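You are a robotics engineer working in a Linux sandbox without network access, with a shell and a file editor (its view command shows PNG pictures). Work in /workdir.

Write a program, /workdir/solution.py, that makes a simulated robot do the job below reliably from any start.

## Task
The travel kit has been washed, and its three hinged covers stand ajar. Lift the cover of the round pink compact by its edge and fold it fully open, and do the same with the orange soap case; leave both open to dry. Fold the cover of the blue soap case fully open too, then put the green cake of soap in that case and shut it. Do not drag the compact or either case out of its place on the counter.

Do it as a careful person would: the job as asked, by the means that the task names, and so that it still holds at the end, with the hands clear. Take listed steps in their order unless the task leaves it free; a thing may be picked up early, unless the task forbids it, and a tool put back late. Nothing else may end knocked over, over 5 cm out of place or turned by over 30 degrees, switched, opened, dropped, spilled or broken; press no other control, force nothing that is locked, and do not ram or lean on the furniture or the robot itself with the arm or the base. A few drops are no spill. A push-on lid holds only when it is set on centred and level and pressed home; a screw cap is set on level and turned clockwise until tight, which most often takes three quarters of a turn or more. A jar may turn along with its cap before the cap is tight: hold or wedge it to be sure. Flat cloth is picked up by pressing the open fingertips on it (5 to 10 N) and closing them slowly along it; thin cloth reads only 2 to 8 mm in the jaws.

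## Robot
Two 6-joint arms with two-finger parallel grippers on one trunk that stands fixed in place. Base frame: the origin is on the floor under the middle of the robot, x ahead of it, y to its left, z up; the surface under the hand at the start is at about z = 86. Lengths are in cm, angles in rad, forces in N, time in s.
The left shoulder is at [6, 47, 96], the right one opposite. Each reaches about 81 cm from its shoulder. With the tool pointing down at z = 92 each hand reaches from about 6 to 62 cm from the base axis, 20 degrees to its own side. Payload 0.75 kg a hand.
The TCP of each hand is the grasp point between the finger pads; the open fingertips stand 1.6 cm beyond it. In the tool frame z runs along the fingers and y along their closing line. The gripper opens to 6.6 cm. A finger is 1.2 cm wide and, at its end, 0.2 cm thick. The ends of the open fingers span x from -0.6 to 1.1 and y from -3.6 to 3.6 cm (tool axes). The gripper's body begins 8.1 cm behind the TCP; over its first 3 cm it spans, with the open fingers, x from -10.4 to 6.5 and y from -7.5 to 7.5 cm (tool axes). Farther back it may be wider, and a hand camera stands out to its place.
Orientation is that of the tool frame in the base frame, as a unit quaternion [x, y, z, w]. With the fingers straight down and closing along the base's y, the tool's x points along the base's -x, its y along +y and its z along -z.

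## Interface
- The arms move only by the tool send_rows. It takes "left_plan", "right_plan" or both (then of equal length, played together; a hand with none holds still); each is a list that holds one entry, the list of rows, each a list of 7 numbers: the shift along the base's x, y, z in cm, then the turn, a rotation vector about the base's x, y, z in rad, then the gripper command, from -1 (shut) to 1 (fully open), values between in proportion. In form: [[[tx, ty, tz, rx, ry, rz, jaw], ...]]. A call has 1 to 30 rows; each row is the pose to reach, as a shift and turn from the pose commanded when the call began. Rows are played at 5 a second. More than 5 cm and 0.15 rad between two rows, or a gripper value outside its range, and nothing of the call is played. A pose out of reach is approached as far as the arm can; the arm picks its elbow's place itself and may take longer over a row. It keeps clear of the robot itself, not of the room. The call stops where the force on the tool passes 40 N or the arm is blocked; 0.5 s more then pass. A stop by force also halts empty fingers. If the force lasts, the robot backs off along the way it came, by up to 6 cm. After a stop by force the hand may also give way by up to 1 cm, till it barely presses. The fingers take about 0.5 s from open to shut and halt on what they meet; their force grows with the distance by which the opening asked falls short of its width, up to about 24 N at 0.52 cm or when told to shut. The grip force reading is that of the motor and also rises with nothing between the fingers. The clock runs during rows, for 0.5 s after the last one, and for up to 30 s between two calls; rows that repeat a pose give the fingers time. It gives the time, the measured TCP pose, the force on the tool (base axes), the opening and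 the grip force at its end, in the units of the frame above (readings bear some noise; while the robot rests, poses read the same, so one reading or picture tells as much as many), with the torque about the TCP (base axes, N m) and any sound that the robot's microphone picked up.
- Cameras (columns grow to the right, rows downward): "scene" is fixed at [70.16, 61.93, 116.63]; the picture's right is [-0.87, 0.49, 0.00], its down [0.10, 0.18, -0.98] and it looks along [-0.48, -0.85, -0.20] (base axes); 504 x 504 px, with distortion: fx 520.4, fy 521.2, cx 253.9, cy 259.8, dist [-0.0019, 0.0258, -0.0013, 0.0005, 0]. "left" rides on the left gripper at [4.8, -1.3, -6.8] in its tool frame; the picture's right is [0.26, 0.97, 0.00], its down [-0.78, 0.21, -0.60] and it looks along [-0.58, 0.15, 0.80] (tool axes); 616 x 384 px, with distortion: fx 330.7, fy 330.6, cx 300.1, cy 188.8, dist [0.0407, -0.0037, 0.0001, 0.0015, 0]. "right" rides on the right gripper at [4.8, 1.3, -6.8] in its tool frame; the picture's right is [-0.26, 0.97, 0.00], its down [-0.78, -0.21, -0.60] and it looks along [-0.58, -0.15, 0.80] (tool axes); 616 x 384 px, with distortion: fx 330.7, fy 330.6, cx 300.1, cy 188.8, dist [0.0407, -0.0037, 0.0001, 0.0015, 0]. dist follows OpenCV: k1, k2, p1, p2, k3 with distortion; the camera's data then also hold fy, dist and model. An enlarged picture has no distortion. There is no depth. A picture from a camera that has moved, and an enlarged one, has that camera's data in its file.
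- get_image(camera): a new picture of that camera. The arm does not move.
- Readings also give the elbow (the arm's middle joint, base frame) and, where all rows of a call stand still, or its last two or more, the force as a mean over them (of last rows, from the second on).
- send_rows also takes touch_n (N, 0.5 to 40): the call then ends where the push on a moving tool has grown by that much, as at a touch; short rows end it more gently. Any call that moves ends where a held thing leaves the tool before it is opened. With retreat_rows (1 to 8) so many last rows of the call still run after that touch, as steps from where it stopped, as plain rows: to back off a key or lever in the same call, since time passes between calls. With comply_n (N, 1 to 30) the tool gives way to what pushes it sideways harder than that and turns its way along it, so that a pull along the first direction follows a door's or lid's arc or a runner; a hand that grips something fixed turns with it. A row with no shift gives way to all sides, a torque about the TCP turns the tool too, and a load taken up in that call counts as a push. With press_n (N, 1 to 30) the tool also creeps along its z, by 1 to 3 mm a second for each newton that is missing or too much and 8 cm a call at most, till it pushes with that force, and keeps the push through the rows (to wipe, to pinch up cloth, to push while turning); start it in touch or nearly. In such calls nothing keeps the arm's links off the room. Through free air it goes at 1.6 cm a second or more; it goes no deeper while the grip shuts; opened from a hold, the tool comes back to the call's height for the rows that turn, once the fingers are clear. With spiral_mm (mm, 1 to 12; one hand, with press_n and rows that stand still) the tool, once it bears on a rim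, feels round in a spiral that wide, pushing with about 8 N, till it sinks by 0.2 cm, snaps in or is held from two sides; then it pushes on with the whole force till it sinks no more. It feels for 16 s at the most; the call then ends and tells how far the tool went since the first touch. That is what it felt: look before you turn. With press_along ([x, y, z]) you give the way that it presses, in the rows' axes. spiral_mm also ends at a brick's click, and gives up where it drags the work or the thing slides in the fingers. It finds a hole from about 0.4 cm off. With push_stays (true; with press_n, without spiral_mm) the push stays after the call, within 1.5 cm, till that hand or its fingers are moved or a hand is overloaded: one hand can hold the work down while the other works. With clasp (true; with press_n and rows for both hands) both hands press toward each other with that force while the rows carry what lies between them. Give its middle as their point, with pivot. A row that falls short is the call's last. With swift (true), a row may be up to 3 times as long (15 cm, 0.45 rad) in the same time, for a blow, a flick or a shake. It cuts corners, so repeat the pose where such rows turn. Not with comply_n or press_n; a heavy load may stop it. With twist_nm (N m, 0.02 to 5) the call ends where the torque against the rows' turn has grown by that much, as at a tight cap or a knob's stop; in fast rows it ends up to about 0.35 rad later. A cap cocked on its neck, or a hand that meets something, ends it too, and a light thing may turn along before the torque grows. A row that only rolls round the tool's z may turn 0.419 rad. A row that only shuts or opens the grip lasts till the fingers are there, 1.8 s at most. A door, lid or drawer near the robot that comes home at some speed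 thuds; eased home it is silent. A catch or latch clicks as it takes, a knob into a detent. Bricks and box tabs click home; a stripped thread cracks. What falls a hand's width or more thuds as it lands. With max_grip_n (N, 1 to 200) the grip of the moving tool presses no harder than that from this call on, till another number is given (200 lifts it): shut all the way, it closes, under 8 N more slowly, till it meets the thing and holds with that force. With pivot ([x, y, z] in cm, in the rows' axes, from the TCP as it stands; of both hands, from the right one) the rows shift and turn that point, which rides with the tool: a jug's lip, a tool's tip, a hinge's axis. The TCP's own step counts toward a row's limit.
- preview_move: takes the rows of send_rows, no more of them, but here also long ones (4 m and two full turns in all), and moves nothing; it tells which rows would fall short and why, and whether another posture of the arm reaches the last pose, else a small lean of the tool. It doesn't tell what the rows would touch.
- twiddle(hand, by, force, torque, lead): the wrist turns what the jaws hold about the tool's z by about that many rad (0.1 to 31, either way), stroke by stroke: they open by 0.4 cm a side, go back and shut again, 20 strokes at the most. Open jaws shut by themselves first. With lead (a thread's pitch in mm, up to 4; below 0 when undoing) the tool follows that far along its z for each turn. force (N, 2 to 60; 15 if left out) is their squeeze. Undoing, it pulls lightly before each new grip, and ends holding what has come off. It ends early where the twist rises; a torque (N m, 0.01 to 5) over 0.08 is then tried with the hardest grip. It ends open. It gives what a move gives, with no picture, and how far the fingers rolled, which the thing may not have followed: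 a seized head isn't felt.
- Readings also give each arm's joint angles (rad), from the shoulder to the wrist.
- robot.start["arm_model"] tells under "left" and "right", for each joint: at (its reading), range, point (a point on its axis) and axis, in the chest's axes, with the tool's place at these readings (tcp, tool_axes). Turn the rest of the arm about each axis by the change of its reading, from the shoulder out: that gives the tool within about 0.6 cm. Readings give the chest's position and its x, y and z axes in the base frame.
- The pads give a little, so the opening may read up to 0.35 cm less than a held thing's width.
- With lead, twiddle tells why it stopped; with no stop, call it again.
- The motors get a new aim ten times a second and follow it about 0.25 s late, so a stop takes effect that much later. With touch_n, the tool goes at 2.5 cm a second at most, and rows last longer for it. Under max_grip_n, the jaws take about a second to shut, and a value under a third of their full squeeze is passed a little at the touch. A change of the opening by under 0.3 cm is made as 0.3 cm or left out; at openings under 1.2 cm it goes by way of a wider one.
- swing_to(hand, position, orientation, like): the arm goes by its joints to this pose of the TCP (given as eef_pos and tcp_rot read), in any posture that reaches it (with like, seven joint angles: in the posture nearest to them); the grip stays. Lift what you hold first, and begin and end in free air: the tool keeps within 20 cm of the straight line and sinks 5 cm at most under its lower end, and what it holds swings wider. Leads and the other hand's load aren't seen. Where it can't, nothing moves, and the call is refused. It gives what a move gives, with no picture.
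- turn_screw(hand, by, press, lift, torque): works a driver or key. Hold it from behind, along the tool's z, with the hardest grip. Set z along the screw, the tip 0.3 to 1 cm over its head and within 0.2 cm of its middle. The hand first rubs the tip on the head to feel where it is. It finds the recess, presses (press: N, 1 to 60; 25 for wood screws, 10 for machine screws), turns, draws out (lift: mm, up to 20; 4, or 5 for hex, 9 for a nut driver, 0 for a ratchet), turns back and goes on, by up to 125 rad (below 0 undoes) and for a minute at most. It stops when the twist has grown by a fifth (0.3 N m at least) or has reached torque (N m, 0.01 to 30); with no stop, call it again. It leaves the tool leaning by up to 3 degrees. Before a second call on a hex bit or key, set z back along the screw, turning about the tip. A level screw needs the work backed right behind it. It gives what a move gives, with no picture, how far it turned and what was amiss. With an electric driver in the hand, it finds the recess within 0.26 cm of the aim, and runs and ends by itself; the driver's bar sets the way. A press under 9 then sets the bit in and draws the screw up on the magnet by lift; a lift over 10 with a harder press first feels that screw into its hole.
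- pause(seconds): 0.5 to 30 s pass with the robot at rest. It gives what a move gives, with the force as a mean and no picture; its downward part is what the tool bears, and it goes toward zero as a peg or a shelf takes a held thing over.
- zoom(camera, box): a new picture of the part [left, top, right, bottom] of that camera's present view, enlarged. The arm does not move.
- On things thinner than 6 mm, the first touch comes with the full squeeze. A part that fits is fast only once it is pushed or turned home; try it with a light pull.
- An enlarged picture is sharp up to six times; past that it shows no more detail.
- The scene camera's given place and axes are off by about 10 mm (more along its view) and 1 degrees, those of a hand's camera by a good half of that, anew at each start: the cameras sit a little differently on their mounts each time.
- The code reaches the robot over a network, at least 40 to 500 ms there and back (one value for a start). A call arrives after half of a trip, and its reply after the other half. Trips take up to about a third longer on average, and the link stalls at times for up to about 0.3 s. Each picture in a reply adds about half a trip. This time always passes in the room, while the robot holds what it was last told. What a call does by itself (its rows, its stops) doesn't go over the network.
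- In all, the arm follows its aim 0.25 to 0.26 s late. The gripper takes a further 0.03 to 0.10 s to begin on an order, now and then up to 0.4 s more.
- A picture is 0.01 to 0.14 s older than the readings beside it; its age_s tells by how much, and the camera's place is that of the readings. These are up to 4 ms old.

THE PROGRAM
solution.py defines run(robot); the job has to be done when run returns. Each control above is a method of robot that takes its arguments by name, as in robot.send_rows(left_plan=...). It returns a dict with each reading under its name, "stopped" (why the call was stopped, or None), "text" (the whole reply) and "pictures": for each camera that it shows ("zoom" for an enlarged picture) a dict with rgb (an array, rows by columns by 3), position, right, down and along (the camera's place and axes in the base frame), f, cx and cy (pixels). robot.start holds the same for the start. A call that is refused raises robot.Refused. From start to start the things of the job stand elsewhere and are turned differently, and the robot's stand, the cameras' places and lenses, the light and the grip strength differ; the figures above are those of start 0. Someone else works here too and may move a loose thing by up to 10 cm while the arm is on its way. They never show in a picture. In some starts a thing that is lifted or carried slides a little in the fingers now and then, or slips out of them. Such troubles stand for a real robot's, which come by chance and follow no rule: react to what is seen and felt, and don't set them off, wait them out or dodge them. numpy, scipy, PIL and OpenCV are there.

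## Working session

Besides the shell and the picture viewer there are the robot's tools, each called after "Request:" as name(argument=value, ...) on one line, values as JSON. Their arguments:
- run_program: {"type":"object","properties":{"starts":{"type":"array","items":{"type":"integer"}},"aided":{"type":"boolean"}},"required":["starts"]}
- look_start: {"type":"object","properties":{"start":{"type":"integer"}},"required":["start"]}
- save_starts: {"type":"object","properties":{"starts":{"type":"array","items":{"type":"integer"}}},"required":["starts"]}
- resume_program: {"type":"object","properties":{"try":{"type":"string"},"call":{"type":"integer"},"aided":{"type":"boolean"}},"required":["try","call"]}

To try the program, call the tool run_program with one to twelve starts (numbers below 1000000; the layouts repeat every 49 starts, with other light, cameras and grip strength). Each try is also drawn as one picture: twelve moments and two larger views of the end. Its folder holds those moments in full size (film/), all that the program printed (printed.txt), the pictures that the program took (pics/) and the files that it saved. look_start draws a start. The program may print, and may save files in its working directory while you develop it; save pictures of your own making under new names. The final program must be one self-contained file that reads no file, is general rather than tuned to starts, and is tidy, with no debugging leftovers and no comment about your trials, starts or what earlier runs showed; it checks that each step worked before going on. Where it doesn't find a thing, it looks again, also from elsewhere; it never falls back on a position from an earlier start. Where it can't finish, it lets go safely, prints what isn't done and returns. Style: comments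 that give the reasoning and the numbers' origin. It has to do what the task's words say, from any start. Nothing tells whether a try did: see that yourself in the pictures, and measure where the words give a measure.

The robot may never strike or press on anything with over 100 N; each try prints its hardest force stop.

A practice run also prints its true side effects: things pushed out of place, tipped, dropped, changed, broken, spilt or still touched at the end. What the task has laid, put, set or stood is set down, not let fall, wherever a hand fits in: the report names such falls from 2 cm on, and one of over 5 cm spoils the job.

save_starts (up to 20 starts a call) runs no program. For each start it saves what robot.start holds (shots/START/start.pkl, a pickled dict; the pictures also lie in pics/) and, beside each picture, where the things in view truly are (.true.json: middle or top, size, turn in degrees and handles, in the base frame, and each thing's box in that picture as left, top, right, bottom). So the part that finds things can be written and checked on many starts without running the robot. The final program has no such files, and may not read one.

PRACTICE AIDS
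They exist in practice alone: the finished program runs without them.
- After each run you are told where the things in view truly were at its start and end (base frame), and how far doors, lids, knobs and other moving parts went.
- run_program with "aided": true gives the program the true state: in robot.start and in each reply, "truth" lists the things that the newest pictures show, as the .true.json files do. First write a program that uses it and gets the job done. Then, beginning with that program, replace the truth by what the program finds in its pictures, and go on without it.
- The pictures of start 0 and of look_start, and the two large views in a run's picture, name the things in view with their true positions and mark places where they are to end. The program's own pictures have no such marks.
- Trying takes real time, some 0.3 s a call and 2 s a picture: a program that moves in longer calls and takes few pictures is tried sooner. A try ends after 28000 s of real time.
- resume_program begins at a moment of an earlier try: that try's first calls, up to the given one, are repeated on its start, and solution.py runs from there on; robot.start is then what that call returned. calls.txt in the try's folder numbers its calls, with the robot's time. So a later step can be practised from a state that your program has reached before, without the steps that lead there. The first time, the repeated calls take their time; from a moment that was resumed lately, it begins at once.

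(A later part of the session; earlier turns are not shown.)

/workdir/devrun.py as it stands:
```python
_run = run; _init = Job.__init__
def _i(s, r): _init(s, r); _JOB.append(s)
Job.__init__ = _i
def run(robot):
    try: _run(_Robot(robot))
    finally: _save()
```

Request:
run_program(starts=[296,305,309,314,319,323,327,332])

```text
start 296: the program ran to its end; ended at 452 s after 217 calls; force stops 0; side effects: none; picture: runs/055_start296/film.png
truly, at the start (base frame, cm): compact lid middle [51.2, 0.0, 90.0], turned to 50.0 degrees (shut 0.0, open 125.0); soap case lid middle [61.1, 14.2, 91.5], turned to 29.8 degrees (shut 0.0, open 130.0); soap case lid middle [40.4, 33.0, 91.5], turned to 29.8 degrees (shut 0.0, open 130.0); cake of soap middle [35.9, 13.0, 87.3], turned 31.0 degrees; soap case middle [61.5, 14.8, 87.6], turned 145.0 degrees; soap case middle [39.7, 33.0, 87.6], turned -90.0 degrees; silver bangle middle [57.6, -63.0, 86.6], turned 0.0 degrees; press stud middle [51.6, 41.5, 86.7], turned -96.0 degrees; press stud middle [51.5, 44.2, 86.7], turned -100.0 degrees; press stud middle [54.1, 41.6, 86.7], turned -91.0 degrees; folded glasses middle [56.6, -47.0, 88.1], turned -85.0 degrees; stud tray middle [53.9, 43.0, 86.7], turned -90.0 degrees; press stud middle [51.8, 46.8, 86.7], turned -88.0 degrees; press stud middle [54.1, 44.4, 86.7], turned -100.0 degrees; press lever middle [67.7, 34.0, 114.3], turned to -0.0 degrees (shut 0.0, open 38.0); press stud middle [54.2, 46.9, 86.7], turned -99.0 degrees
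truly, at the end (base frame, cm): compact lid middle [55.3, 0.1, 89.8], turned to 125.0 degrees (shut 0.0, open 125.0); soap case lid middle [60.5, 15.1, 89.8], turned to -0.0 degrees (shut 0.0, open 130.0); soap case lid middle [45.5, 32.9, 91.6], turned to 130.0 degrees (shut 0.0, open 130.0); cake of soap middle [60.4, 15.2, 87.7], turned -32.0 degrees; soap case middle [60.5, 15.1, 87.6], turned 147.0 degrees; soap case middle [39.4, 33.0, 87.6], turned -90.0 degrees; press stud middle [51.5, 44.2, 86.7], turned -100.0 degrees; press stud middle [51.8, 46.8, 86.7], turned -88.0 degrees; press stud middle [51.6, 41.5, 86.7], turned -96.0 degrees; folded glasses middle [56.6, -47.0, 88.1], turned -85.0 degrees; press stud middle [54.2, 46.9, 86.7], turned -99.0 degrees; press stud middle [54.1, 44.4, 86.7], turned -100.0 degrees; stud tray middle [53.9, 43.0, 86.7], turned -90.0 degrees; press stud middle [54.1, 41.6, 86.7], turned -91.0 degrees; press lever middle [67.7, 34.0, 114.3], turned to -0.0 degrees (shut 0.0, open 38.0); silver bangle middle [57.6, -63.0, 86.6], turned 0.0 degrees
truly, parts that move: compact lid turns from 0 (shut) to 125 (open) degrees: 50 at the start, 49.9 to 125 on the way, 125 at the end; soap case lid turns from 0 (shut) to 130 (open) degrees: 29.8 at the start, 29.8 to 29.8 on the way, 29.8 at the end; soap case lid turns from 0 (shut) to 130 (open) degrees: 29.8 at the start, 29.8 to 130 on the way, 130 at the end; press lever turns from 0 (shut) to 38 (open) degrees: -0 at the start, -0 to -0 on the way, -0 at the end; cleaner start button slides from 0 (shut) to 3 (open) mm: -0 at the start, -0 to -0 on the way, -0 at the end; peg jaw turns from 0 (shut) to 22 (open) degrees: -0 at the start, -0 to -0 on the way, -0 at the end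; platform third drawer slides from 0 (shut) to 346 (open) mm: 0 at the start, 0 to 0 on the way, 0 at the end; peg jaw turns from 0 (shut) to 22 (open) degrees: -0 at the start, -0 to -0 on the way, -0 at the end

start 305: the program ran to its end; ended at 435 s after 221 calls; force stops 0; side effects: none; picture: runs/055_start305/film.png
truly, at the start (base frame, cm): compact lid middle [44.3, -25.0, 90.0], turned to 50.0 degrees (shut 0.0, open 125.0); soap case lid middle [44.3, 3.5, 91.5], turned to 29.8 degrees (shut 0.0, open 130.0); soap case lid middle [33.5, 8.0, 91.5], turned to 29.8 degrees (shut 0.0, open 130.0); cake of soap middle [34.2, -8.9, 87.3], turned -86.0 degrees; soap case middle [43.7, 3.2, 87.6], turned -65.0 degrees; soap case middle [32.8, 8.0, 87.6], turned -90.0 degrees; powder compact middle [42.8, -25.0, 86.5], turned -90.0 degrees; press stud middle [56.6, 16.5, 86.7], turned -96.0 degrees; press stud middle [56.5, 19.2, 86.7], turned -100.0 degrees; press stud middle [56.8, 21.8, 86.7], turned -88.0 degrees; press stud middle [59.1, 16.6, 86.7], turned -91.0 degrees; stud tray middle [58.9, 18.0, 86.7], turned -90.0 degrees; press stud middle [59.1, 19.4, 86.7], turned -100.0 degrees; press stud middle [59.2, 21.9, 86.7], turned -99.0 degrees; dosing cup middle [62.7, -34.0, 89.0], turned 0.0 degrees; tailor chalk middle [54.9, 30.9, 86.3], turned 20.0 degrees
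truly, at the end (base frame, cm): compact lid middle [48.4, -24.9, 89.8], turned to 125.0 degrees (shut 0.0, open 125.0); soap case lid middle [44.3, 3.1, 89.8], turned to -0.0 degrees (shut 0.0, open 130.0); soap case lid middle [38.5, 8.4, 91.6], turned to 130.0 degrees (shut 0.0, open 130.0); cake of soap middle [44.7, 3.1, 87.7], turned -67.0 degrees; soap case middle [44.3, 3.1, 87.6], turned -67.0 degrees; measuring jug middle [52.6, -50.0, 93.2], turned -60.0 degrees; powder compact middle [42.7, -25.1, 86.5], turned -89.0 degrees; folded glasses middle [49.7, -72.0, 88.1], turned -85.0 degrees
truly, parts that move: compact lid turns from 0 (shut) to 125 (open) degrees: 50 at the start, 49.9 to 125 on the way, 125 at the end; soap case lid turns from 0 (shut) to 130 (open) degrees: 29.8 at the start, 29.8 to 29.8 on the way, 29.8 at the end; soap case lid turns from 0 (shut) to 130 (open) degrees: 29.8 at the start, 29.8 to 29.8 on the way, 29.8 at the end; platform top drawer slides from 0 (shut) to 346 (open) mm: 0 at the start, 0 to 0 on the way, 0 at the end; platform third drawer slides from 0 (shut) to 346 (open) mm: 0 at the start, 0 to 0 on the way, 0 at the end; soap case lid turns from 0 (shut) to 130 (open) degrees: 51.3 at the start, 51.3 to 61.9 on the way, 61.9 at the end; soap case lid turns from 0 (shut) to 130 (open) degrees: 62 at the start, 62 to 62 on the way, 62 at the end; soap case lid turns from 0 (shut) to 130 (open) degrees: 61.9 at the start, 61.9 to 61.9 on the way, 61.9 at the end

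start 309: the program ran to its end; ended at 415 s after 194 calls; force stops 0; side effects: none; picture: runs/055_start309/film.png
truly, at the start (base frame, cm): compact lid middle [46.5, -4.0, 90.0], turned to 50.0 degrees (shut 0.0, open 125.0); soap case lid middle [56.2, 14.3, 91.5], turned to 29.8 degrees (shut 0.0, open 130.0); soap case lid middle [35.7, 29.0, 91.5], turned to 29.8 degrees (shut 0.0, open 130.0); cake of soap middle [33.2, 7.8, 87.3], turned 67.0 degrees; soap case middle [56.8, 14.6, 87.6], turned 113.0 degrees; soap case middle [35.0, 29.0, 87.6], turned -90.0 degrees; powder compact middle [45.0, -4.0, 86.5], turned -90.0 degrees; press stud middle [51.6, 26.5, 86.7], turned -96.0 degrees; press stud middle [51.5, 29.2, 86.7], turned -100.0 degrees; press stud middle [51.8, 31.8, 86.7], turned -88.0 degrees; press stud middle [54.1, 26.6, 86.7], turned -91.0 degrees; stud tray middle [53.9, 28.0, 86.7], turned -90.0 degrees; press stud middle [54.1, 29.4, 86.7], turned -100.0 degrees; press stud middle [54.2, 31.9, 86.7], turned -99.0 degrees; tailor chalk middle [49.9, 40.9, 86.3], turned 20.0 degrees; press lever middle [67.7, 19.0, 114.3], turned to -0.0 degrees (shut 0.0, open 38.0)
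truly, at the end (base frame, cm): compact lid middle [50.6, -3.6, 89.8], turned to 125.0 degrees (shut 0.0, open 125.0); soap case lid middle [55.9, 14.9, 89.8], turned to -0.0 degrees (shut 0.0, open 130.0); soap case lid middle [40.8, 29.3, 91.6], turned to 130.0 degrees (shut 0.0, open 130.0); cake of soap middle [55.8, 14.8, 87.7], turned 115.0 degrees; soap case middle [55.9, 14.8, 87.6], turned 115.0 degrees; soap case middle [34.7, 29.3, 87.6], turned -90.0 degrees; thread spool middle [50.9, 49.0, 88.6], turned 0.0 degrees; folded glasses middle [51.9, -51.0, 88.1], turned -85.0 degrees; thimble middle [48.9, 55.0, 87.1], turned 0.0 degrees; tailor chalk middle [49.9, 40.9, 86.3], turned 20.0 degrees; measuring jug middle [54.9, -29.0, 93.2], turned -60.0 degrees; press stud middle [51.8, 31.8, 86.7], turned -88.0 degrees; thread spool middle [58.9, 50.0, 88.6], turned 0.0 degrees; press stud middle [51.5, 29.2, 86.7], turned -100.0 degrees; press stud middle [54.2, 31.9, 86.7], turned -99.0 degrees; press stud middle [51.6, 26.5, 86.7], turned -96.0 degrees
truly, parts that move: compact lid turns from 0 (shut) to 125 (open) degrees: 50 at the start, 49.9 to 125 on the way, 125 at the end; soap case lid turns from 0 (shut) to 130 (open) degrees: 29.8 at the start, 29.8 to 29.8 on the way, 29.8 at the end; soap case lid turns from 0 (shut) to 130 (open) degrees: 29.8 at the start, 29.8 to 29.8 on the way, 29.8 at the end; press lever turns from 0 (shut) to 38 (open) degrees: -0 at the start, -0 to -0 on the way, -0 at the end; peg jaw turns from 0 (shut) to 22 (open) degrees: -0 at the start, -0 to -0 on the way, -0 at the end; peg jaw turns from 0 (shut) to 22 (open) degrees: -0 at the start, -0 to -0 on the way, -0 at the end; peg jaw turns from 0 (shut) to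 22 (open) degrees: -0 at the start, -0 to -0 on the way, -0 at the end; peg jaw turns from 0 (shut) to 22 (open) degrees: -0 at the start, -0 to -0 on the way, -0 at the end

start 314: the program ran to its end; ended at 488 s after 219 calls; force stops 0; side effects: none; picture: runs/055_start314/film.png
truly, at the start (base frame, cm): compact lid middle [52.0, -20.0, 90.0], turned to 50.0 degrees (shut 0.0, open 125.0); soap case lid middle [52.1, -8.6, 91.5], turned to 29.8 degrees (shut 0.0, open 130.0); soap case lid middle [41.2, 13.0, 91.5], turned to 29.8 degrees (shut 0.0, open 130.0); cake of soap middle [39.4, -12.9, 87.3], turned -43.0 degrees; soap case middle [52.6, -8.1, 87.6], turned 131.0 degrees; soap case middle [40.5, 13.0, 87.6], turned -90.0 degrees; folded glasses middle [57.4, -67.0, 88.1], turned -85.0 degrees; press stud middle [51.6, 21.5, 86.7], turned -96.0 degrees; silver bangle middle [58.4, -83.0, 86.6], turned 0.0 degrees; press stud middle [51.5, 24.2, 86.7], turned -100.0 degrees; press stud middle [54.1, 21.6, 86.7], turned -91.0 degrees; stud tray middle [53.9, 23.0, 86.7], turned -90.0 degrees; press stud middle [54.1, 24.4, 86.7], turned -100.0 degrees; powder compact middle [50.5, -20.0, 86.5], turned -90.0 degrees; tailor chalk middle [49.9, 35.9, 86.3], turned 20.0 degrees; soaking bowl middle [56.9, -105.0, 90.0], turned -90.0 degrees
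truly, at the end (base frame, cm): compact lid middle [56.3, -19.7, 89.8], turned to 125.0 degrees (shut 0.0, open 125.0); soap case lid middle [51.3, -8.2, 89.8], turned to -0.0 degrees (shut 0.0, open 130.0); soap case lid middle [46.1, 13.3, 91.6], turned to 130.0 degrees (shut 0.0, open 130.0); cake of soap middle [51.1, -7.6, 87.7], turned 130.0 degrees; soap case middle [51.3, -8.2, 87.6], turned 135.0 degrees; measuring jug middle [60.3, -45.0, 93.2], turned -60.0 degrees; folded glasses middle [57.4, -67.0, 88.1], turned -85.0 degrees; press stud middle [51.6, 21.5, 86.7], turned -96.0 degrees
truly, parts that move: compact lid turns from 0 (shut) to 125 (open) degrees: 50 at the start, 49.9 to 125 on the way, 125 at the end; soap case lid turns from 0 (shut) to 130 (open) degrees: 29.8 at the start, 29.8 to 29.8 on the way, 29.8 at the end; soap case lid turns from 0 (shut) to 130 (open) degrees: 29.8 at the start, 29.8 to 29.8 on the way, 29.8 at the end; cleaner start button slides from 0 (shut) to 3 (open) mm: -0 at the start, -0 to -0 on the way, -0 at the end; peg jaw turns from 0 (shut) to 22 (open) degrees: -0 at the start, -0 to -0 on the way, -0 at the end; platform top drawer slides from 0 (shut) to 346 (open) mm: 0 at the start, 0 to 0 on the way, 0 at the end; soap case lid turns from 0 (shut) to 130 (open) degrees: 51.3 at the start, 51.3 to 51.3 on the way, 51.3 at the end; soap case lid turns from 0 (shut) to 130 (open) degrees: 59.4 at the start, 59.4 to 59.4 on the way, 59.4 at the end

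start 319: the program ran to its end; ended at 409 s after 197 calls; force stops 0; side effects: none; picture: runs/055_start319/film.png
truly, at the start (base frame, cm): compact lid middle [46.5, -14.0, 90.0], turned to 50.0 degrees (shut 0.0, open 125.0); soap case lid middle [56.1, 0.8, 91.5], turned to 29.8 degrees (shut 0.0, open 130.0); soap case lid middle [35.7, 19.0, 91.5], turned to 29.8 degrees (shut 0.0, open 130.0); cake of soap middle [38.4, -1.1, 87.3], turned 120.0 degrees; soap case middle [56.4, 1.4, 87.6], turned 153.0 degrees; soap case middle [35.0, 19.0, 87.6], turned -90.0 degrees; folded glasses middle [51.9, -61.0, 88.1], turned -85.0 degrees; silver bangle middle [52.9, -77.0, 86.6], turned 0.0 degrees; powder compact middle [45.0, -14.0, 86.5], turned -90.0 degrees; press stud middle [51.6, 31.5, 86.7], turned -96.0 degrees; soaking bowl middle [56.9, -95.0, 90.0], turned -90.0 degrees; press stud middle [54.1, 31.6, 86.7], turned -91.0 degrees; cleaner start button middle [67.3, -80.0, 88.6], slid to -0.0 (shut 0.0, open 0.3); stud tray middle [53.9, 33.0, 86.7], turned -90.0 degrees; measuring jug middle [54.9, -39.1, 93.2], turned -60.0 degrees; tank lid middle [76.8, -73.0, 98.1], turned to -0.0 degrees (shut 0.0, open 105.0)
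truly, at the end (base frame, cm): compact lid middle [50.7, -13.4, 89.8], turned to 125.0 degrees (shut 0.0, open 125.0); soap case lid middle [56.2, 1.2, 89.8], turned to -0.0 degrees (shut 0.0, open 130.0); soap case lid middle [40.7, 19.3, 91.6], turned to 130.0 degrees (shut 0.0, open 130.0); cake of soap middle [56.0, 0.8, 87.7], turned 159.0 degrees; soap case middle [56.2, 1.2, 87.6], turned 155.0 degrees; measuring jug middle [54.9, -39.1, 93.2], turned -60.0 degrees; folded glasses middle [51.9, -61.0, 88.1], turned -85.0 degrees; soap case middle [34.7, 19.3, 87.6], turned -90.0 degrees; stud tray middle [53.9, 33.0, 86.7], turned -90.0 degrees
truly, parts that move: compact lid turns from 0 (shut) to 125 (open) degrees: 50 at the start, 49.9 to 125 on the way, 125 at the end; soap case lid turns from 0 (shut) to 130 (open) degrees: 29.8 at the start, 29.8 to 130 on the way, 130 at the end; soap case lid turns from 0 (shut) to 130 (open) degrees: 29.8 at the start, 29.8 to 29.8 on the way, 29.8 at the end; cleaner start button slides from 0 (shut) to 3 (open) mm: -0 at the start, -0 to -0 on the way, -0 at the end; tank lid turns from 0 (shut) to 105 (open) degrees: -0 at the start, -0 to -0 on the way, -0 at the end; platform top drawer slides from 0 (shut) to 346 (open) mm: 0 at the start, 0 to 0 on the way, 0 at the end; peg jaw turns from 0 (shut) to 22 (open) degrees: -0 at the start, -0 to -0 on the way, -0 at the end; soap case lid turns from 0 (shut) to 130 (open) degrees: 49.6 at the start, 49.6 to 49.6 on the way, 49.6 at the end

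start 323: the program ran to its end; ended at 525 s after 246 calls; force stops 2, the hardest at 40 N; side effects: none; picture: runs/055_start323/film.png
truly, at the start (base frame, cm): compact lid middle [50.5, -20.0, 90.0], turned to 50.0 degrees (shut 0.0, open 125.0); soap case lid middle [50.9, 5.3, 91.5], turned to 29.8 degrees (shut 0.0, open 130.0); soap case lid middle [39.7, 13.0, 91.5], turned to 29.8 degrees (shut 0.0, open 130.0); cake of soap middle [36.8, -11.1, 87.3], turned -128.0 degrees; soap case middle [50.6, 4.6, 87.6], turned -21.0 degrees; soap case middle [39.0, 13.0, 87.6], turned -90.0 degrees; folded glasses middle [55.9, -67.0, 88.1], turned -85.0 degrees; silver bangle middle [56.9, -83.0, 86.6], turned 0.0 degrees; press stud middle [51.6, 21.5, 86.7], turned -96.0 degrees; press stud middle [51.5, 24.2, 86.7], turned -100.0 degrees; press stud middle [54.1, 21.6, 86.7], turned -91.0 degrees; press stud middle [51.8, 26.8, 86.7], turned -88.0 degrees; stud tray middle [53.9, 23.0, 86.7], turned -90.0 degrees; press stud middle [54.1, 24.4, 86.7], turned -100.0 degrees; press stud middle [54.2, 26.9, 86.7], turned -99.0 degrees; measuring jug middle [58.8, -45.0, 93.2], turned -60.0 degrees
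truly, at the end (base frame, cm): compact lid middle [54.6, -19.7, 89.8], turned to 124.9 degrees (shut 0.0, open 125.0); soap case lid middle [50.7, 4.9, 89.8], turned to -0.0 degrees (shut 0.0, open 130.0); soap case lid middle [45.3, 13.2, 91.6], turned to 130.0 degrees (shut 0.0, open 130.0); cake of soap middle [50.3, 4.7, 87.7], turned 159.0 degrees; soap case middle [50.7, 5.0, 87.6], turned -21.0 degrees; measuring jug middle [58.8, -45.0, 93.2], turned -60.0 degrees; press stud middle [51.5, 24.2, 86.7], turned -100.0 degrees; folded glasses middle [55.9, -67.0, 88.1], turned -85.0 degrees; powder compact middle [48.8, -20.0, 86.5], turned -87.0 degrees; press stud middle [51.6, 21.5, 86.7], turned -96.0 degrees
truly, parts that move: compact lid turns from 0 (shut) to 125 (open) degrees: 50 at the start, 49.9 to 125 on the way, 124.9 at the end; soap case lid turns from 0 (shut) to 130 (open) degrees: 29.8 at the start, 29.8 to 29.8 on the way, 29.8 at the end; soap case lid turns from 0 (shut) to 130 (open) degrees: 29.8 at the start, 29.8 to 29.8 on the way, 29.8 at the end; cleaner start button slides from 0 (shut) to 3 (open) mm: -0 at the start, -0 to -0 on the way, -0 at the end; press lever turns from 0 (shut) to 38 (open) degrees: -0 at the start, -0 to -0 on the way, -0 at the end; platform top drawer slides from 0 (shut) to 346 (open) mm: 0 at the start, 0 to 0 on the way, 0 at the end; peg jaw turns from 0 (shut) to 22 (open) degrees: -0 at the start, -0 to -0 on the way, -0 at the end; peg jaw turns from 0 (shut) to 22 (open) degrees: -0 at the start, -0 to -0 on the way, -0 at the end

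start 327: the program ran to its end; ended at 365 s after 179 calls; force stops 0; side effects: soap case tipped; soap case was pushed out of place; picture: runs/055_start327/film.png
truly, at the start (base frame, cm): compact lid middle [51.0, -20.0, 90.0], turned to 50.0 degrees (shut 0.0, open 125.0); soap case lid middle [56.3, -8.4, 91.5], turned to 29.8 degrees (shut 0.0, open 130.0); soap case lid middle [40.2, 13.0, 91.5], turned to 29.8 degrees (shut 0.0, open 130.0); cake of soap middle [31.5, -13.2, 87.3], turned -12.0 degrees; soap case middle [57.0, -8.6, 87.6], turned 72.0 degrees; soap case middle [39.5, 13.0, 87.6], turned -90.0 degrees; powder compact middle [49.5, -20.0, 86.5], turned -90.0 degrees; measuring jug middle [59.4, -45.0, 93.2], turned -60.0 degrees; press stud middle [51.6, 21.5, 86.7], turned -96.0 degrees; press stud middle [51.5, 24.2, 86.7], turned -100.0 degrees; press stud middle [54.1, 21.6, 86.7], turned -91.0 degrees; stud tray middle [53.9, 23.0, 86.7], turned -90.0 degrees; press stud middle [54.1, 24.4, 86.7], turned -100.0 degrees; dosing cup middle [69.4, -29.0, 89.0], turned 0.0 degrees
truly, at the end (base frame, cm): compact lid middle [54.8, -20.0, 89.8], turned to 125.0 degrees (shut 0.0, open 125.0); soap case lid middle [48.8, -5.2, 86.7], turned to 107.4 degrees (shut 0.0, open 130.0); soap case lid middle [45.7, 13.0, 91.6], turned to 130.0 degrees (shut 0.0, open 130.0); cake of soap middle [52.8, -6.6, 88.6], turned -125.0 degrees; soap case middle [54.3, -8.1, 89.7], turned 61.0 degrees; thread spool middle [50.9, 44.0, 88.6], turned 0.0 degrees; thimble middle [48.9, 50.0, 87.1], turned 0.0 degrees; tailor chalk middle [49.9, 35.9, 86.3], turned 20.0 degrees; measuring jug middle [59.4, -45.0, 93.2], turned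 -60.0 degrees; leather tab middle [51.9, 60.0, 86.2], turned -86.0 degrees; thread spool middle [58.9, 45.0, 88.6], turned 0.0 degrees; press stud middle [51.5, 24.2, 86.7], turned -100.0 degrees; folded glasses middle [56.4, -67.0, 88.1], turned -85.0 degrees; leather tab middle [58.9, 61.0, 86.2], turned -86.0 degrees; powder compact middle [49.1, -20.1, 86.5], turned -89.0 degrees; press stud middle [51.6, 21.5, 86.7], turned -96.0 degrees
truly, parts that move: compact lid turns from 0 (shut) to 125 (open) degrees: 50 at the start, 49.9 to 125 on the way, 125 at the end; soap case lid turns from 0 (shut) to 130 (open) degrees: 29.8 at the start, 29.8 to 29.8 on the way, 29.8 at the end; soap case lid turns from 0 (shut) to 130 (open) degrees: 29.8 at the start, 29.8 to 29.8 on the way, 29.8 at the end; peg jaw turns from 0 (shut) to 22 (open) degrees: -0 at the start, -0 to -0 on the way, -0 at the end; peg jaw turns from 0 (shut) to 22 (open) degrees: -0 at the start, -0 to -0 on the way, -0 at the end; peg jaw turns from 0 (shut) to 22 (open) degrees: -0 at the start, -0 to -0 on the way, -0 at the end; peg jaw turns from 0 (shut) to 22 (open) degrees: -0 at the start, -0 to -0 on the way, -0 at the end; soap case lid turns from 0 (shut) to 130 (open) degrees: 29.8 at the start, 29.8 to 29.8 on the way, 29.8 at the end
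Stopped: the blue case is nowhere to be seen. Not done: putting the soap in, shutting the blue case, checking the open covers, checking the blue case's place.

start 332: the program ran to its end; ended at 451 s after 205 calls; force stops 1, the hardest at 40 N; side effects: none; picture: runs/055_start332/film.png
truly, at the start (base frame, cm): compact lid middle [46.5, -13.4, 90.0], turned to 50.0 degrees (shut 0.0, open 125.0); soap case lid middle [45.7, 1.2, 91.5], turned to 29.8 degrees (shut 0.0, open 130.0); soap case lid middle [35.7, 19.6, 91.5], turned to 29.8 degrees (shut 0.0, open 130.0); cake of soap middle [23.4, -7.5, 87.3], turned 50.0 degrees; soap case middle [46.4, 0.9, 87.6], turned 68.0 degrees; soap case middle [35.0, 19.6, 87.6], turned -90.0 degrees; powder compact middle [45.0, -13.4, 86.5], turned -90.0 degrees; press stud middle [51.6, 21.5, 86.7], turned -96.0 degrees; press stud middle [51.5, 24.2, 86.7], turned -100.0 degrees; press stud middle [54.1, 21.6, 86.7], turned -91.0 degrees; press stud middle [51.8, 26.8, 86.7], turned -88.0 degrees; stud tray middle [53.9, 23.0, 86.7], turned -90.0 degrees; press stud middle [54.1, 24.4, 86.7], turned -100.0 degrees; press stud middle [54.2, 26.9, 86.7], turned -99.0 degrees; tailor chalk middle [49.9, 35.9, 86.3], turned 20.0 degrees; press lever middle [67.7, 14.0, 114.3], turned to -0.0 degrees (shut 0.0, open 38.0)
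truly, at the end (base frame, cm): compact lid middle [50.7, -13.1, 89.8], turned to 125.0 degrees (shut 0.0, open 125.0); soap case lid middle [46.5, 0.4, 89.8], turned to -0.0 degrees (shut 0.0, open 130.0); soap case lid middle [41.0, 19.4, 91.6], turned to 130.0 degrees (shut 0.0, open 130.0); cake of soap middle [46.5, 0.4, 87.7], turned 61.0 degrees; soap case middle [46.4, 0.4, 87.6], turned 62.0 degrees; thimble middle [48.9, 50.0, 87.1], turned 0.0 degrees; thread spool middle [50.9, 44.0, 88.6], turned 0.0 degrees; measuring jug middle [54.9, -38.5, 93.2], turned -60.0 degrees; folded glasses middle [51.9, -60.4, 88.1], turned -85.0 degrees; tailor chalk middle [49.9, 35.9, 86.3], turned 20.0 degrees; leather tab middle [51.9, 60.0, 86.2], turned -86.0 degrees; soap case middle [35.0, 19.4, 87.6], turned -91.0 degrees; thread spool middle [58.9, 45.0, 88.6], turned 0.0 degrees; press stud middle [51.8, 26.8, 86.7], turned -88.0 degrees; bobbin middle [58.9, 38.0, 86.6], turned 0.0 degrees; press stud middle [51.5, 24.2, 86.7], turned -100.0 degrees
truly, parts that move: compact lid turns from 0 (shut) to 125 (open) degrees: 50 at the start, 49.9 to 125 on the way, 125 at the end; soap case lid turns from 0 (shut) to 130 (open) degrees: 29.8 at the start, 29.8 to 29.8 on the way, 29.8 at the end; soap case lid turns from 0 (shut) to 130 (open) degrees: 29.8 at the start, 29.8 to 29.8 on the way, 29.8 at the end; press lever turns from 0 (shut) to 38 (open) degrees: -0 at the start, -0 to -0 on the way, -0 at the end; platform top drawer slides from 0 (shut) to 346 (open) mm: 0 at the start, 0 to 0 on the way, 0 at the end; press ram slides from 0 (shut) to 38 (open) mm: 0 at the start, 0 to 0 on the way, 0 at the end; soap case lid turns from 0 (shut) to 130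 (open) degrees: 29.8 at the start, 29.8 to 29.8 on the way, 29.8 at the end; soap case lid turns from 0 (shut) to 130 (open) degrees: 48.8 at the start, 48.8 to 64.4 on the way, 64.4 at the end
```

View /workdir/runs/055_start327/film.png

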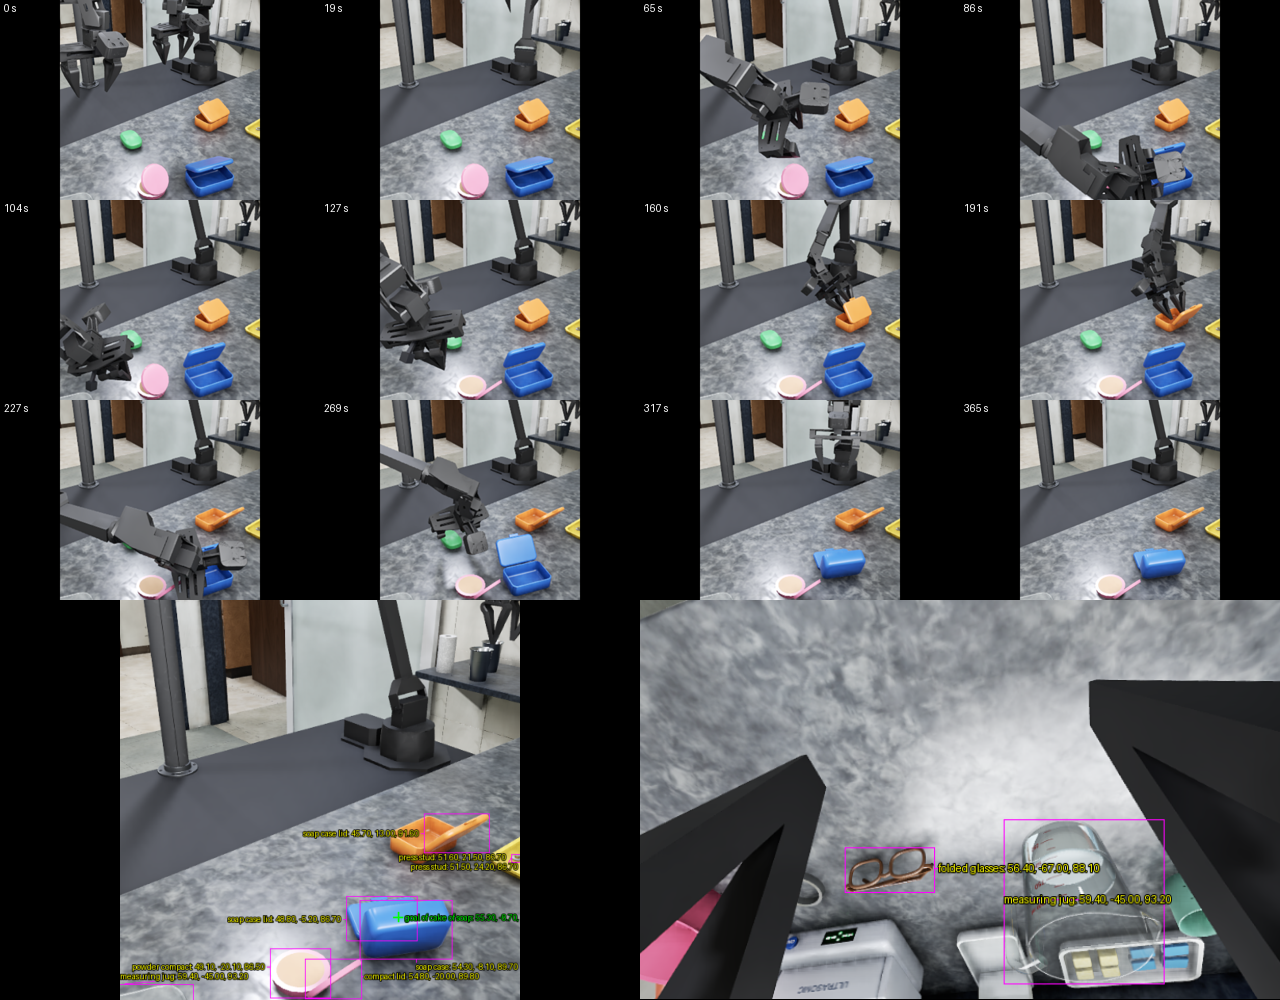

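```bash
cd /workdir && ls runs/055_start327 runs/055_start327/pics | head -80; cut -c1-260 runs/055_start327/calls.txt | sed -n 118,182p
```

```text
runs/055_start327:
calls.txt
film
film.png
pics
printed.txt
solution.py

runs/055_start327/pics:
000_left.json
000_left.png
000_right.json
000_right.png
000_scene.json
000_scene.png
009_left.json
009_left.png
011_left.json
011_left.png
013_left.json
013_left.png
016_left.json
016_left.png
020_right.json
020_right.png
022_right.json
022_right.png
024_right.json
024_right.png
027_right.json
027_right.png
030_right.json
030_right.png
033_right.json
033_right.png
051_right.json
051_right.png
055_right.json
055_right.png
059_right.json
059_right.png
076_right.json
076_right.png
083_left.json
083_left.png
086_left.json
086_left.png
103_left.json
103_left.png
105_left.json
105_left.png
108_left.json
108_left.png
125_left.json
125_left.png
130_right.json
130_right.png
133_right.json
133_right.png
150_right.json
150_right.png
155_right.json
155_right.png
158_right.json
158_right.png
160_right.json
160_right.png
173_right.json
173_right.png
176_right.json
176_right.png
179_right.json
179_right.png
181_right.json
181_right.png
187_left.json
187_left.png
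189_left.json
189_left.png
192_left.json
118 238.1 s send_rows
119 239.2 s send_rows
120 240.6 s send_rows
121 242.0 s send_rows
122 244.9 s send_rows
123 246.5 s send_rows
124 246.6 s get_image
125 254.8 s send_rows
126 259.0 s send_rows
127 260.0 s send_rows
128 260.1 s get_image
129 264.4 s send_rows
130 265.8 s send_rows
131 265.9 s get_image
132 268.0 s send_rows
133 268.1 s get_image
134 269.4 s send_rows
135 271.0 s send_rows
136 272.8 s send_rows
137 274.9 s send_rows
138 279.1 s send_rows
139 281.9 s send_rows
140 283.5 s send_rows
141 285.5 s send_rows
142 286.3 s swing_to
143 288.5 s send_rows
144 288.6 s get_image
145 295.2 s send_rows
146 298.2 s send_rows
147 298.2 s get_image
148 300.6 s send_rows
149 300.6 s get_image
150 304.2 s send_rows
151 304.3 s get_image
152 310.8 s send_rows
153 311.8 s send_rows
154 316.0 s send_rows
155 317.0 s send_rows
156 317.1 s get_image
157 319.6 s send_rows
158 319.7 s get_image
159 324.2 s send_rows
160 325.4 s send_rows
161 325.6 s get_image
162 333.9 s send_rows
163 334.0 s get_image
164 336.1 s send_rows
165 336.2 s get_image
166 338.5 s send_rows
167 338.6 s get_image
168 340.7 s send_rows
169 340.7 s get_image
170 343.7 s send_rows
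171 346.1 s send_rows
172 346.2 s get_image
173 348.1 s send_rows
174 348.1 s get_image
175 350.4 s send_rows
176 350.5 s get_image
177 352.6 s send_rows
178 352.7 s get_image
179 364.7 s send_rows
```

```bash
cd /workdir && ls runs/055_start327/pics | tail -60 | tr '\n' ' '; cat exp.py | head -80; cat build.sh
```

```text
055_right.json 055_right.png 059_right.json 059_right.png 076_right.json 076_right.png 083_left.json 083_left.png 086_left.json 086_left.png 103_left.json 103_left.png 105_left.json 105_left.png 108_left.json 108_left.png 125_left.json 125_left.png 130_right.json 130_right.png 133_right.json 133_right.png 150_right.json 150_right.png 155_right.json 155_right.png 158_right.json 158_right.png 160_right.json 160_right.png 173_right.json 173_right.png 176_right.json 176_right.png 179_right.json 179_right.png 181_right.json 181_right.png 187_left.json 187_left.png 189_left.json 189_left.png 192_left.json 192_left.png 195_left.json 195_left.png 197_left.json 197_left.png 199_left.json 199_left.png 201_left.json 201_left.png 204_right.json 204_right.png 206_right.json 206_right.png 208_right.json 208_right.png 211_right.json 211_right.png # NOTES (dev)
def run(robot):
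    try:
        J = _restore(robot); W = J.world
        _CUR[:] = [W.blue]; W.things.remove(W.soap)
        for home in ([53.5, 11.8], [50.0, 9.0]):
            J.blue_home = np.r_[home, COUNTER]
            J.put_blue_back(); _CUR[:] = [W.blue]
            print('DONE', home, W.blue.pose)
        J.rest()
    except GiveUp as e: print('Stopped', e)
    finally: _save()
#!/bin/bash
# ./build.sh exp [run call] : core + hooks + exp.py (+ state of that run at that call); ./build.sh dev : core + hooks ; ./build.sh : final
cd /workdir
case "$1" in
exp) cat src/*.py dev.py exp.py > solution.py
  [ -n "$2" ] && python3 -c "
import pickle,base64;print('_CALL=$3;_STATE=%r'%base64.b64encode(pickle.load(open('runs/$2/snap.pkl','rb'))[$3]))" >> solution.py;;
dev) cat src/*.py dev.py devrun.py > solution.py;;
*) cat src/*.py > solution.py;;
esac
python3 -m py_compile solution.py && rm -rf __pycache__
```

```bash
cd /workdir && python -c "
from PIL import Image
d='runs/055_start327/pics/'
n=['155_right','160_right','173_right','176_right']
W=Image.new('RGB',(1232,768))
for k,x in enumerate(n): W.paste(Image.open(d+x+'.png'),(616*(k%2),384*(k//2)))
W.save('/tmp/v327.png')
"; cat dev.py | head -120; cat devrun.py
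```

```text
# ======== development hooks
import pickle as _pk, time as _time
import builtins as _bi
_F = open('dev.log', 'w')
def print(*a):
    _bi.print(*a, file=_F, flush=True)
    if str(a[0]).startswith('Stopped'): _bi.print(*a)
np.set_printoptions(precision=2, suppress=True, linewidth=200)
_CUR = []; _LOG = []; _ALL = []; _VIEWS = []; _T = {}; _N = [0]; _VERB = [False]; _JOB = []
def _truth_of(th):
    if th.pose is None or not _T.get('t'): return None
    nb = {Case: 'soap case', Compact: 'powder compact', Soap: 'cake of soap'}[th.shape]
    nl = {Case: 'soap case lid', Compact: 'compact lid', Soap: None}[th.shape]
    bs = [t for t in _T['t'] if t['name'] == nb]
    if not bs: return None
    b = min(bs, key=lambda t: np.hypot(*(np.array(t['centre'][:2]) - th.pose[:2])))
    ls = [t for t in _T['t'] if t['name'] == nl]
    a = min(ls, key=lambda t: np.linalg.norm(np.array(t['pivot']) - b['centre']))['now'] if ls else 0
    return [*b['centre'], b['yaw'], b['tilt'], a]
def _merge(new):
    old = _T.get('t') or []
    key = lambda t: np.array(t.get('pivot', t['centre'])[:2])
    keep = []
    for o in old:
        same = [n for n in new if n['name'] == o['name']]
        if not same or (o['name'].startswith('soap case') and len(same) < 2 and np.linalg.norm(key(same[0]) - key(o)) > 10.5): keep.append(o)
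    _T['t'] = list(new) + keep
class _Robot:
    def __init__(s, r): s.r = r; s.start = r.start; s.Refused = r.Refused; _T['t'] = r.start.get('truth')
    def __getattr__(s, n):
        def call(**k):
            r = getattr(s.r, n)(**k); _N[0] += 1
            if r.get('truth'): _merge(r['truth'])
            _ALL.append((_N[0], n, r.get('time_s'), r.get('truth')))
            if n == 'get_image': _T['pic'] = r['pictures'][k['camera']]
            if r.get('stopped'): print('  #%d STOP' % _N[0], r['stopped'])
            snd = [l for l in r['text'].split('\n') if 'sound' in l.lower() or 'heard' in l.lower()]
            if snd: snd.append(r.get('heard'))
            if snd: print('  #%d' % _N[0], snd)
            return r
        return call
_follow = Arm.follow
def _f(s, path, *a, **k):
    try: _follow(s, path, *a, **k)
    finally:
        _LOG.append((_N[0], s.side, s.aim.copy(), s.command.copy(), s.q.copy(), s.forwards.copy(), k.get('touching', False), s.extra_lag.copy(), s.reply[s.side + '_wrist_force'], s.reply[s.side + '_moment']))
        if _VERB[0] or _CUR:
            e = forward(s.side, s.q)[0] - forward(s.side, s.aim)[0]
            print('#%d e%s' % (_N[0], np.round(e * 10).astype(int)), 'gap %.1f/%.1f' % (s.gap, s.opening), 'F%s' % np.round(s.reply[s.side + '_wrist_force']).astype(int), 'g%.0f' % s.reply[s.side + '_gripper_force'], *[' '.join('%g' % v for v in _truth_of(t) or []) + ' |' for t in _VERB[0] or _CUR])
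Arm.follow = _f
_look = Arm.look
def _l(s):
    v = _look(s); v.n = _N[0]; _VIEWS.append(dict(n=_N[0], side=s.side, gap=v.gap, pic={**_T['pic'], 'rgb': None}, truth=_T['t'], state=s.world.state.copy(), poses=[t.pose for t in s.world.things])); v.rgb = _T['pic']['rgb']; v.k = len(_VIEWS) - 1
    return v
Arm.look = _l
_track = World.track
def _t(s, view, th, *a, **k):
    before = th.pose.copy(); f = _track(s, view, th, *a, **k)
    if view.k >= 8:
        print(' #%d %s %d' % (view.n, 'entry' if k else 'view', view.k), th.name[4:], 'q %.2f seen %.2f' % (f.quality, f.seen) if f else 'LOST', 'est', np.r_[th.pose[:2], th.pose[2:] / DEG - [90, 0]], 'chg', f.change[:3] if f else '', 'true', _truth_of(th))
        im = np.ascontiguousarray(view.rgb[..., ::-1]); o, h = th.frame()
        for u in view.pixels(view.outline([x @ h.T + o for x in th.solids(th.pose[3])])[0]):
            if abs(u).max() < 2000: cv2.circle(im, tuple(np.round(u).astype(int)), 1, (0, 255, 255), -1)
        cv2.imwrite('ov%02d_%s.jpg' % (view.k, th.name.split()[1]), im)
    return f
World.track = _t
def _save():
    _pk.dump((_LOG, _VIEWS), open('log.pkl', 'wb')); _pk.dump(_ALL, open('all.pkl', 'wb'))
def _overlay(view, solids, tag):
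    im = np.ascontiguousarray(view.rgb[..., ::-1])
    for u in view.pixels(view.outline(solids)[0]):
        if abs(u).max() < 2000: cv2.circle(im, tuple(np.round(u).astype(int)), 1, (0, 255, 255), -1)
    cv2.imwrite('ov%02d_%s.jpg' % (view.k, tag), im)
_SNAP = {}
def _snap():
    J = _JOB[0]; W = J.world
    _SNAP[_N[0]] = _pk.dumps((W.state, W.spread, [t.pose for t in W.things], [{k: v for k, v in a.__dict__.items() if k not in ('robot', 'world', 'reply')} for a in J.arms], None if J.working is None else J.working.side, _T['t']))
    _pk.dump(_SNAP, open('snap.pkl', 'wb'))
_measure = Job.measure
def _m(s, *a, **k):
    r = _measure(s, *a, **k); _snap(); return r
Job.measure = _m
def _restore(robot):
    import base64
    r = _Robot(robot); st, sp, poses, arms, w, _T['t'] = _pk.loads(base64.b64decode(_STATE)); _N[0] = _CALL
    class R: start = {s + '_joint angles': [0] * 7 for s in SIDES} | {s + '_finger_gap': 0 for s in SIDES}
    J = Job(R); _JOB.append(J); J.world.state, J.world.spread = st, sp; _VIEWS.extend([None] * 50)
    for t, p in zip(J.world.things, poses): t.pose = p
    for a, d in zip(J.arms, arms):
        a.__dict__.update(d); a.robot = r
        if a.side == w: J.working = a
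    return J
_fit = Fit.__init__
def _fi(s, view, *a): _fit(s, view, *a); _T['fit'] = s; _T['fitview'] = view
Fit.__init__ = _fi
_sih = Job.soap_in_hand
def _sih2(J, arm, grip):
    r = _sih(J, arm, grip); fit, view, tool = _T['fit'], _T['fitview'], arm.pose()[1]
    print(' #%d in hand %d q %.2f seen %.2f' % (view.n, view.k, fit.quality, fit.seen), fit.change[:3] @ tool, fit.change[3:6] @ tool / DEG); _overlay(view, fit.solids, 'hand'); return r
Job.soap_in_hand = _sih2
def _bl(s, *a): Exception.__init__(s, *a); print('blocked', *a)
Blocked.__init__ = _bl
_sic = World.soap_in_case
def _sic2(s, view): r = _sic(s, view); print("soap in case", r); return r
World.soap_in_case = _sic2
exec_info = {}
_sp = spread_poses
def spread_poses(shape, stroke, flank, upper, bearing):
    P = _sp(shape, stroke, flank, upper, bearing)
    for p in P: exec_info[id(p[0])] = (STROKES[shape].index(stroke), flank, upper, round(bearing / DEG))
    return P
def _info(arm, thing, poses):
    Q = np.array([arm.joints(p, t) for p, t, _, _ in thing.placed(poses)])
    room = np.min([arm.room([q], p[2], [thing]) for q, p in zip(Q, poses)], 0)
    return (*exec_info.get(id(poses[1][0]), (-1, 0, poses[1][2], np.arccos(-poses[1][1][2, 2]) / DEG)), Q[:, 2].min() - CRANK, np.abs(np.diff(Q[1:-1], axis=0)).max(), room[0], room[1])
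_bp = best_plan
def best_plan(arms, thing, choices):
    arm, lookout, poses = r = _bp(arms, thing, choices)
_run = run; _init = Job.__init__
def _i(s, r): _init(s, r); _JOB.append(s)
Job.__init__ = _i
def run(robot):
    try: _run(_Robot(robot))
    finally: _save()
```

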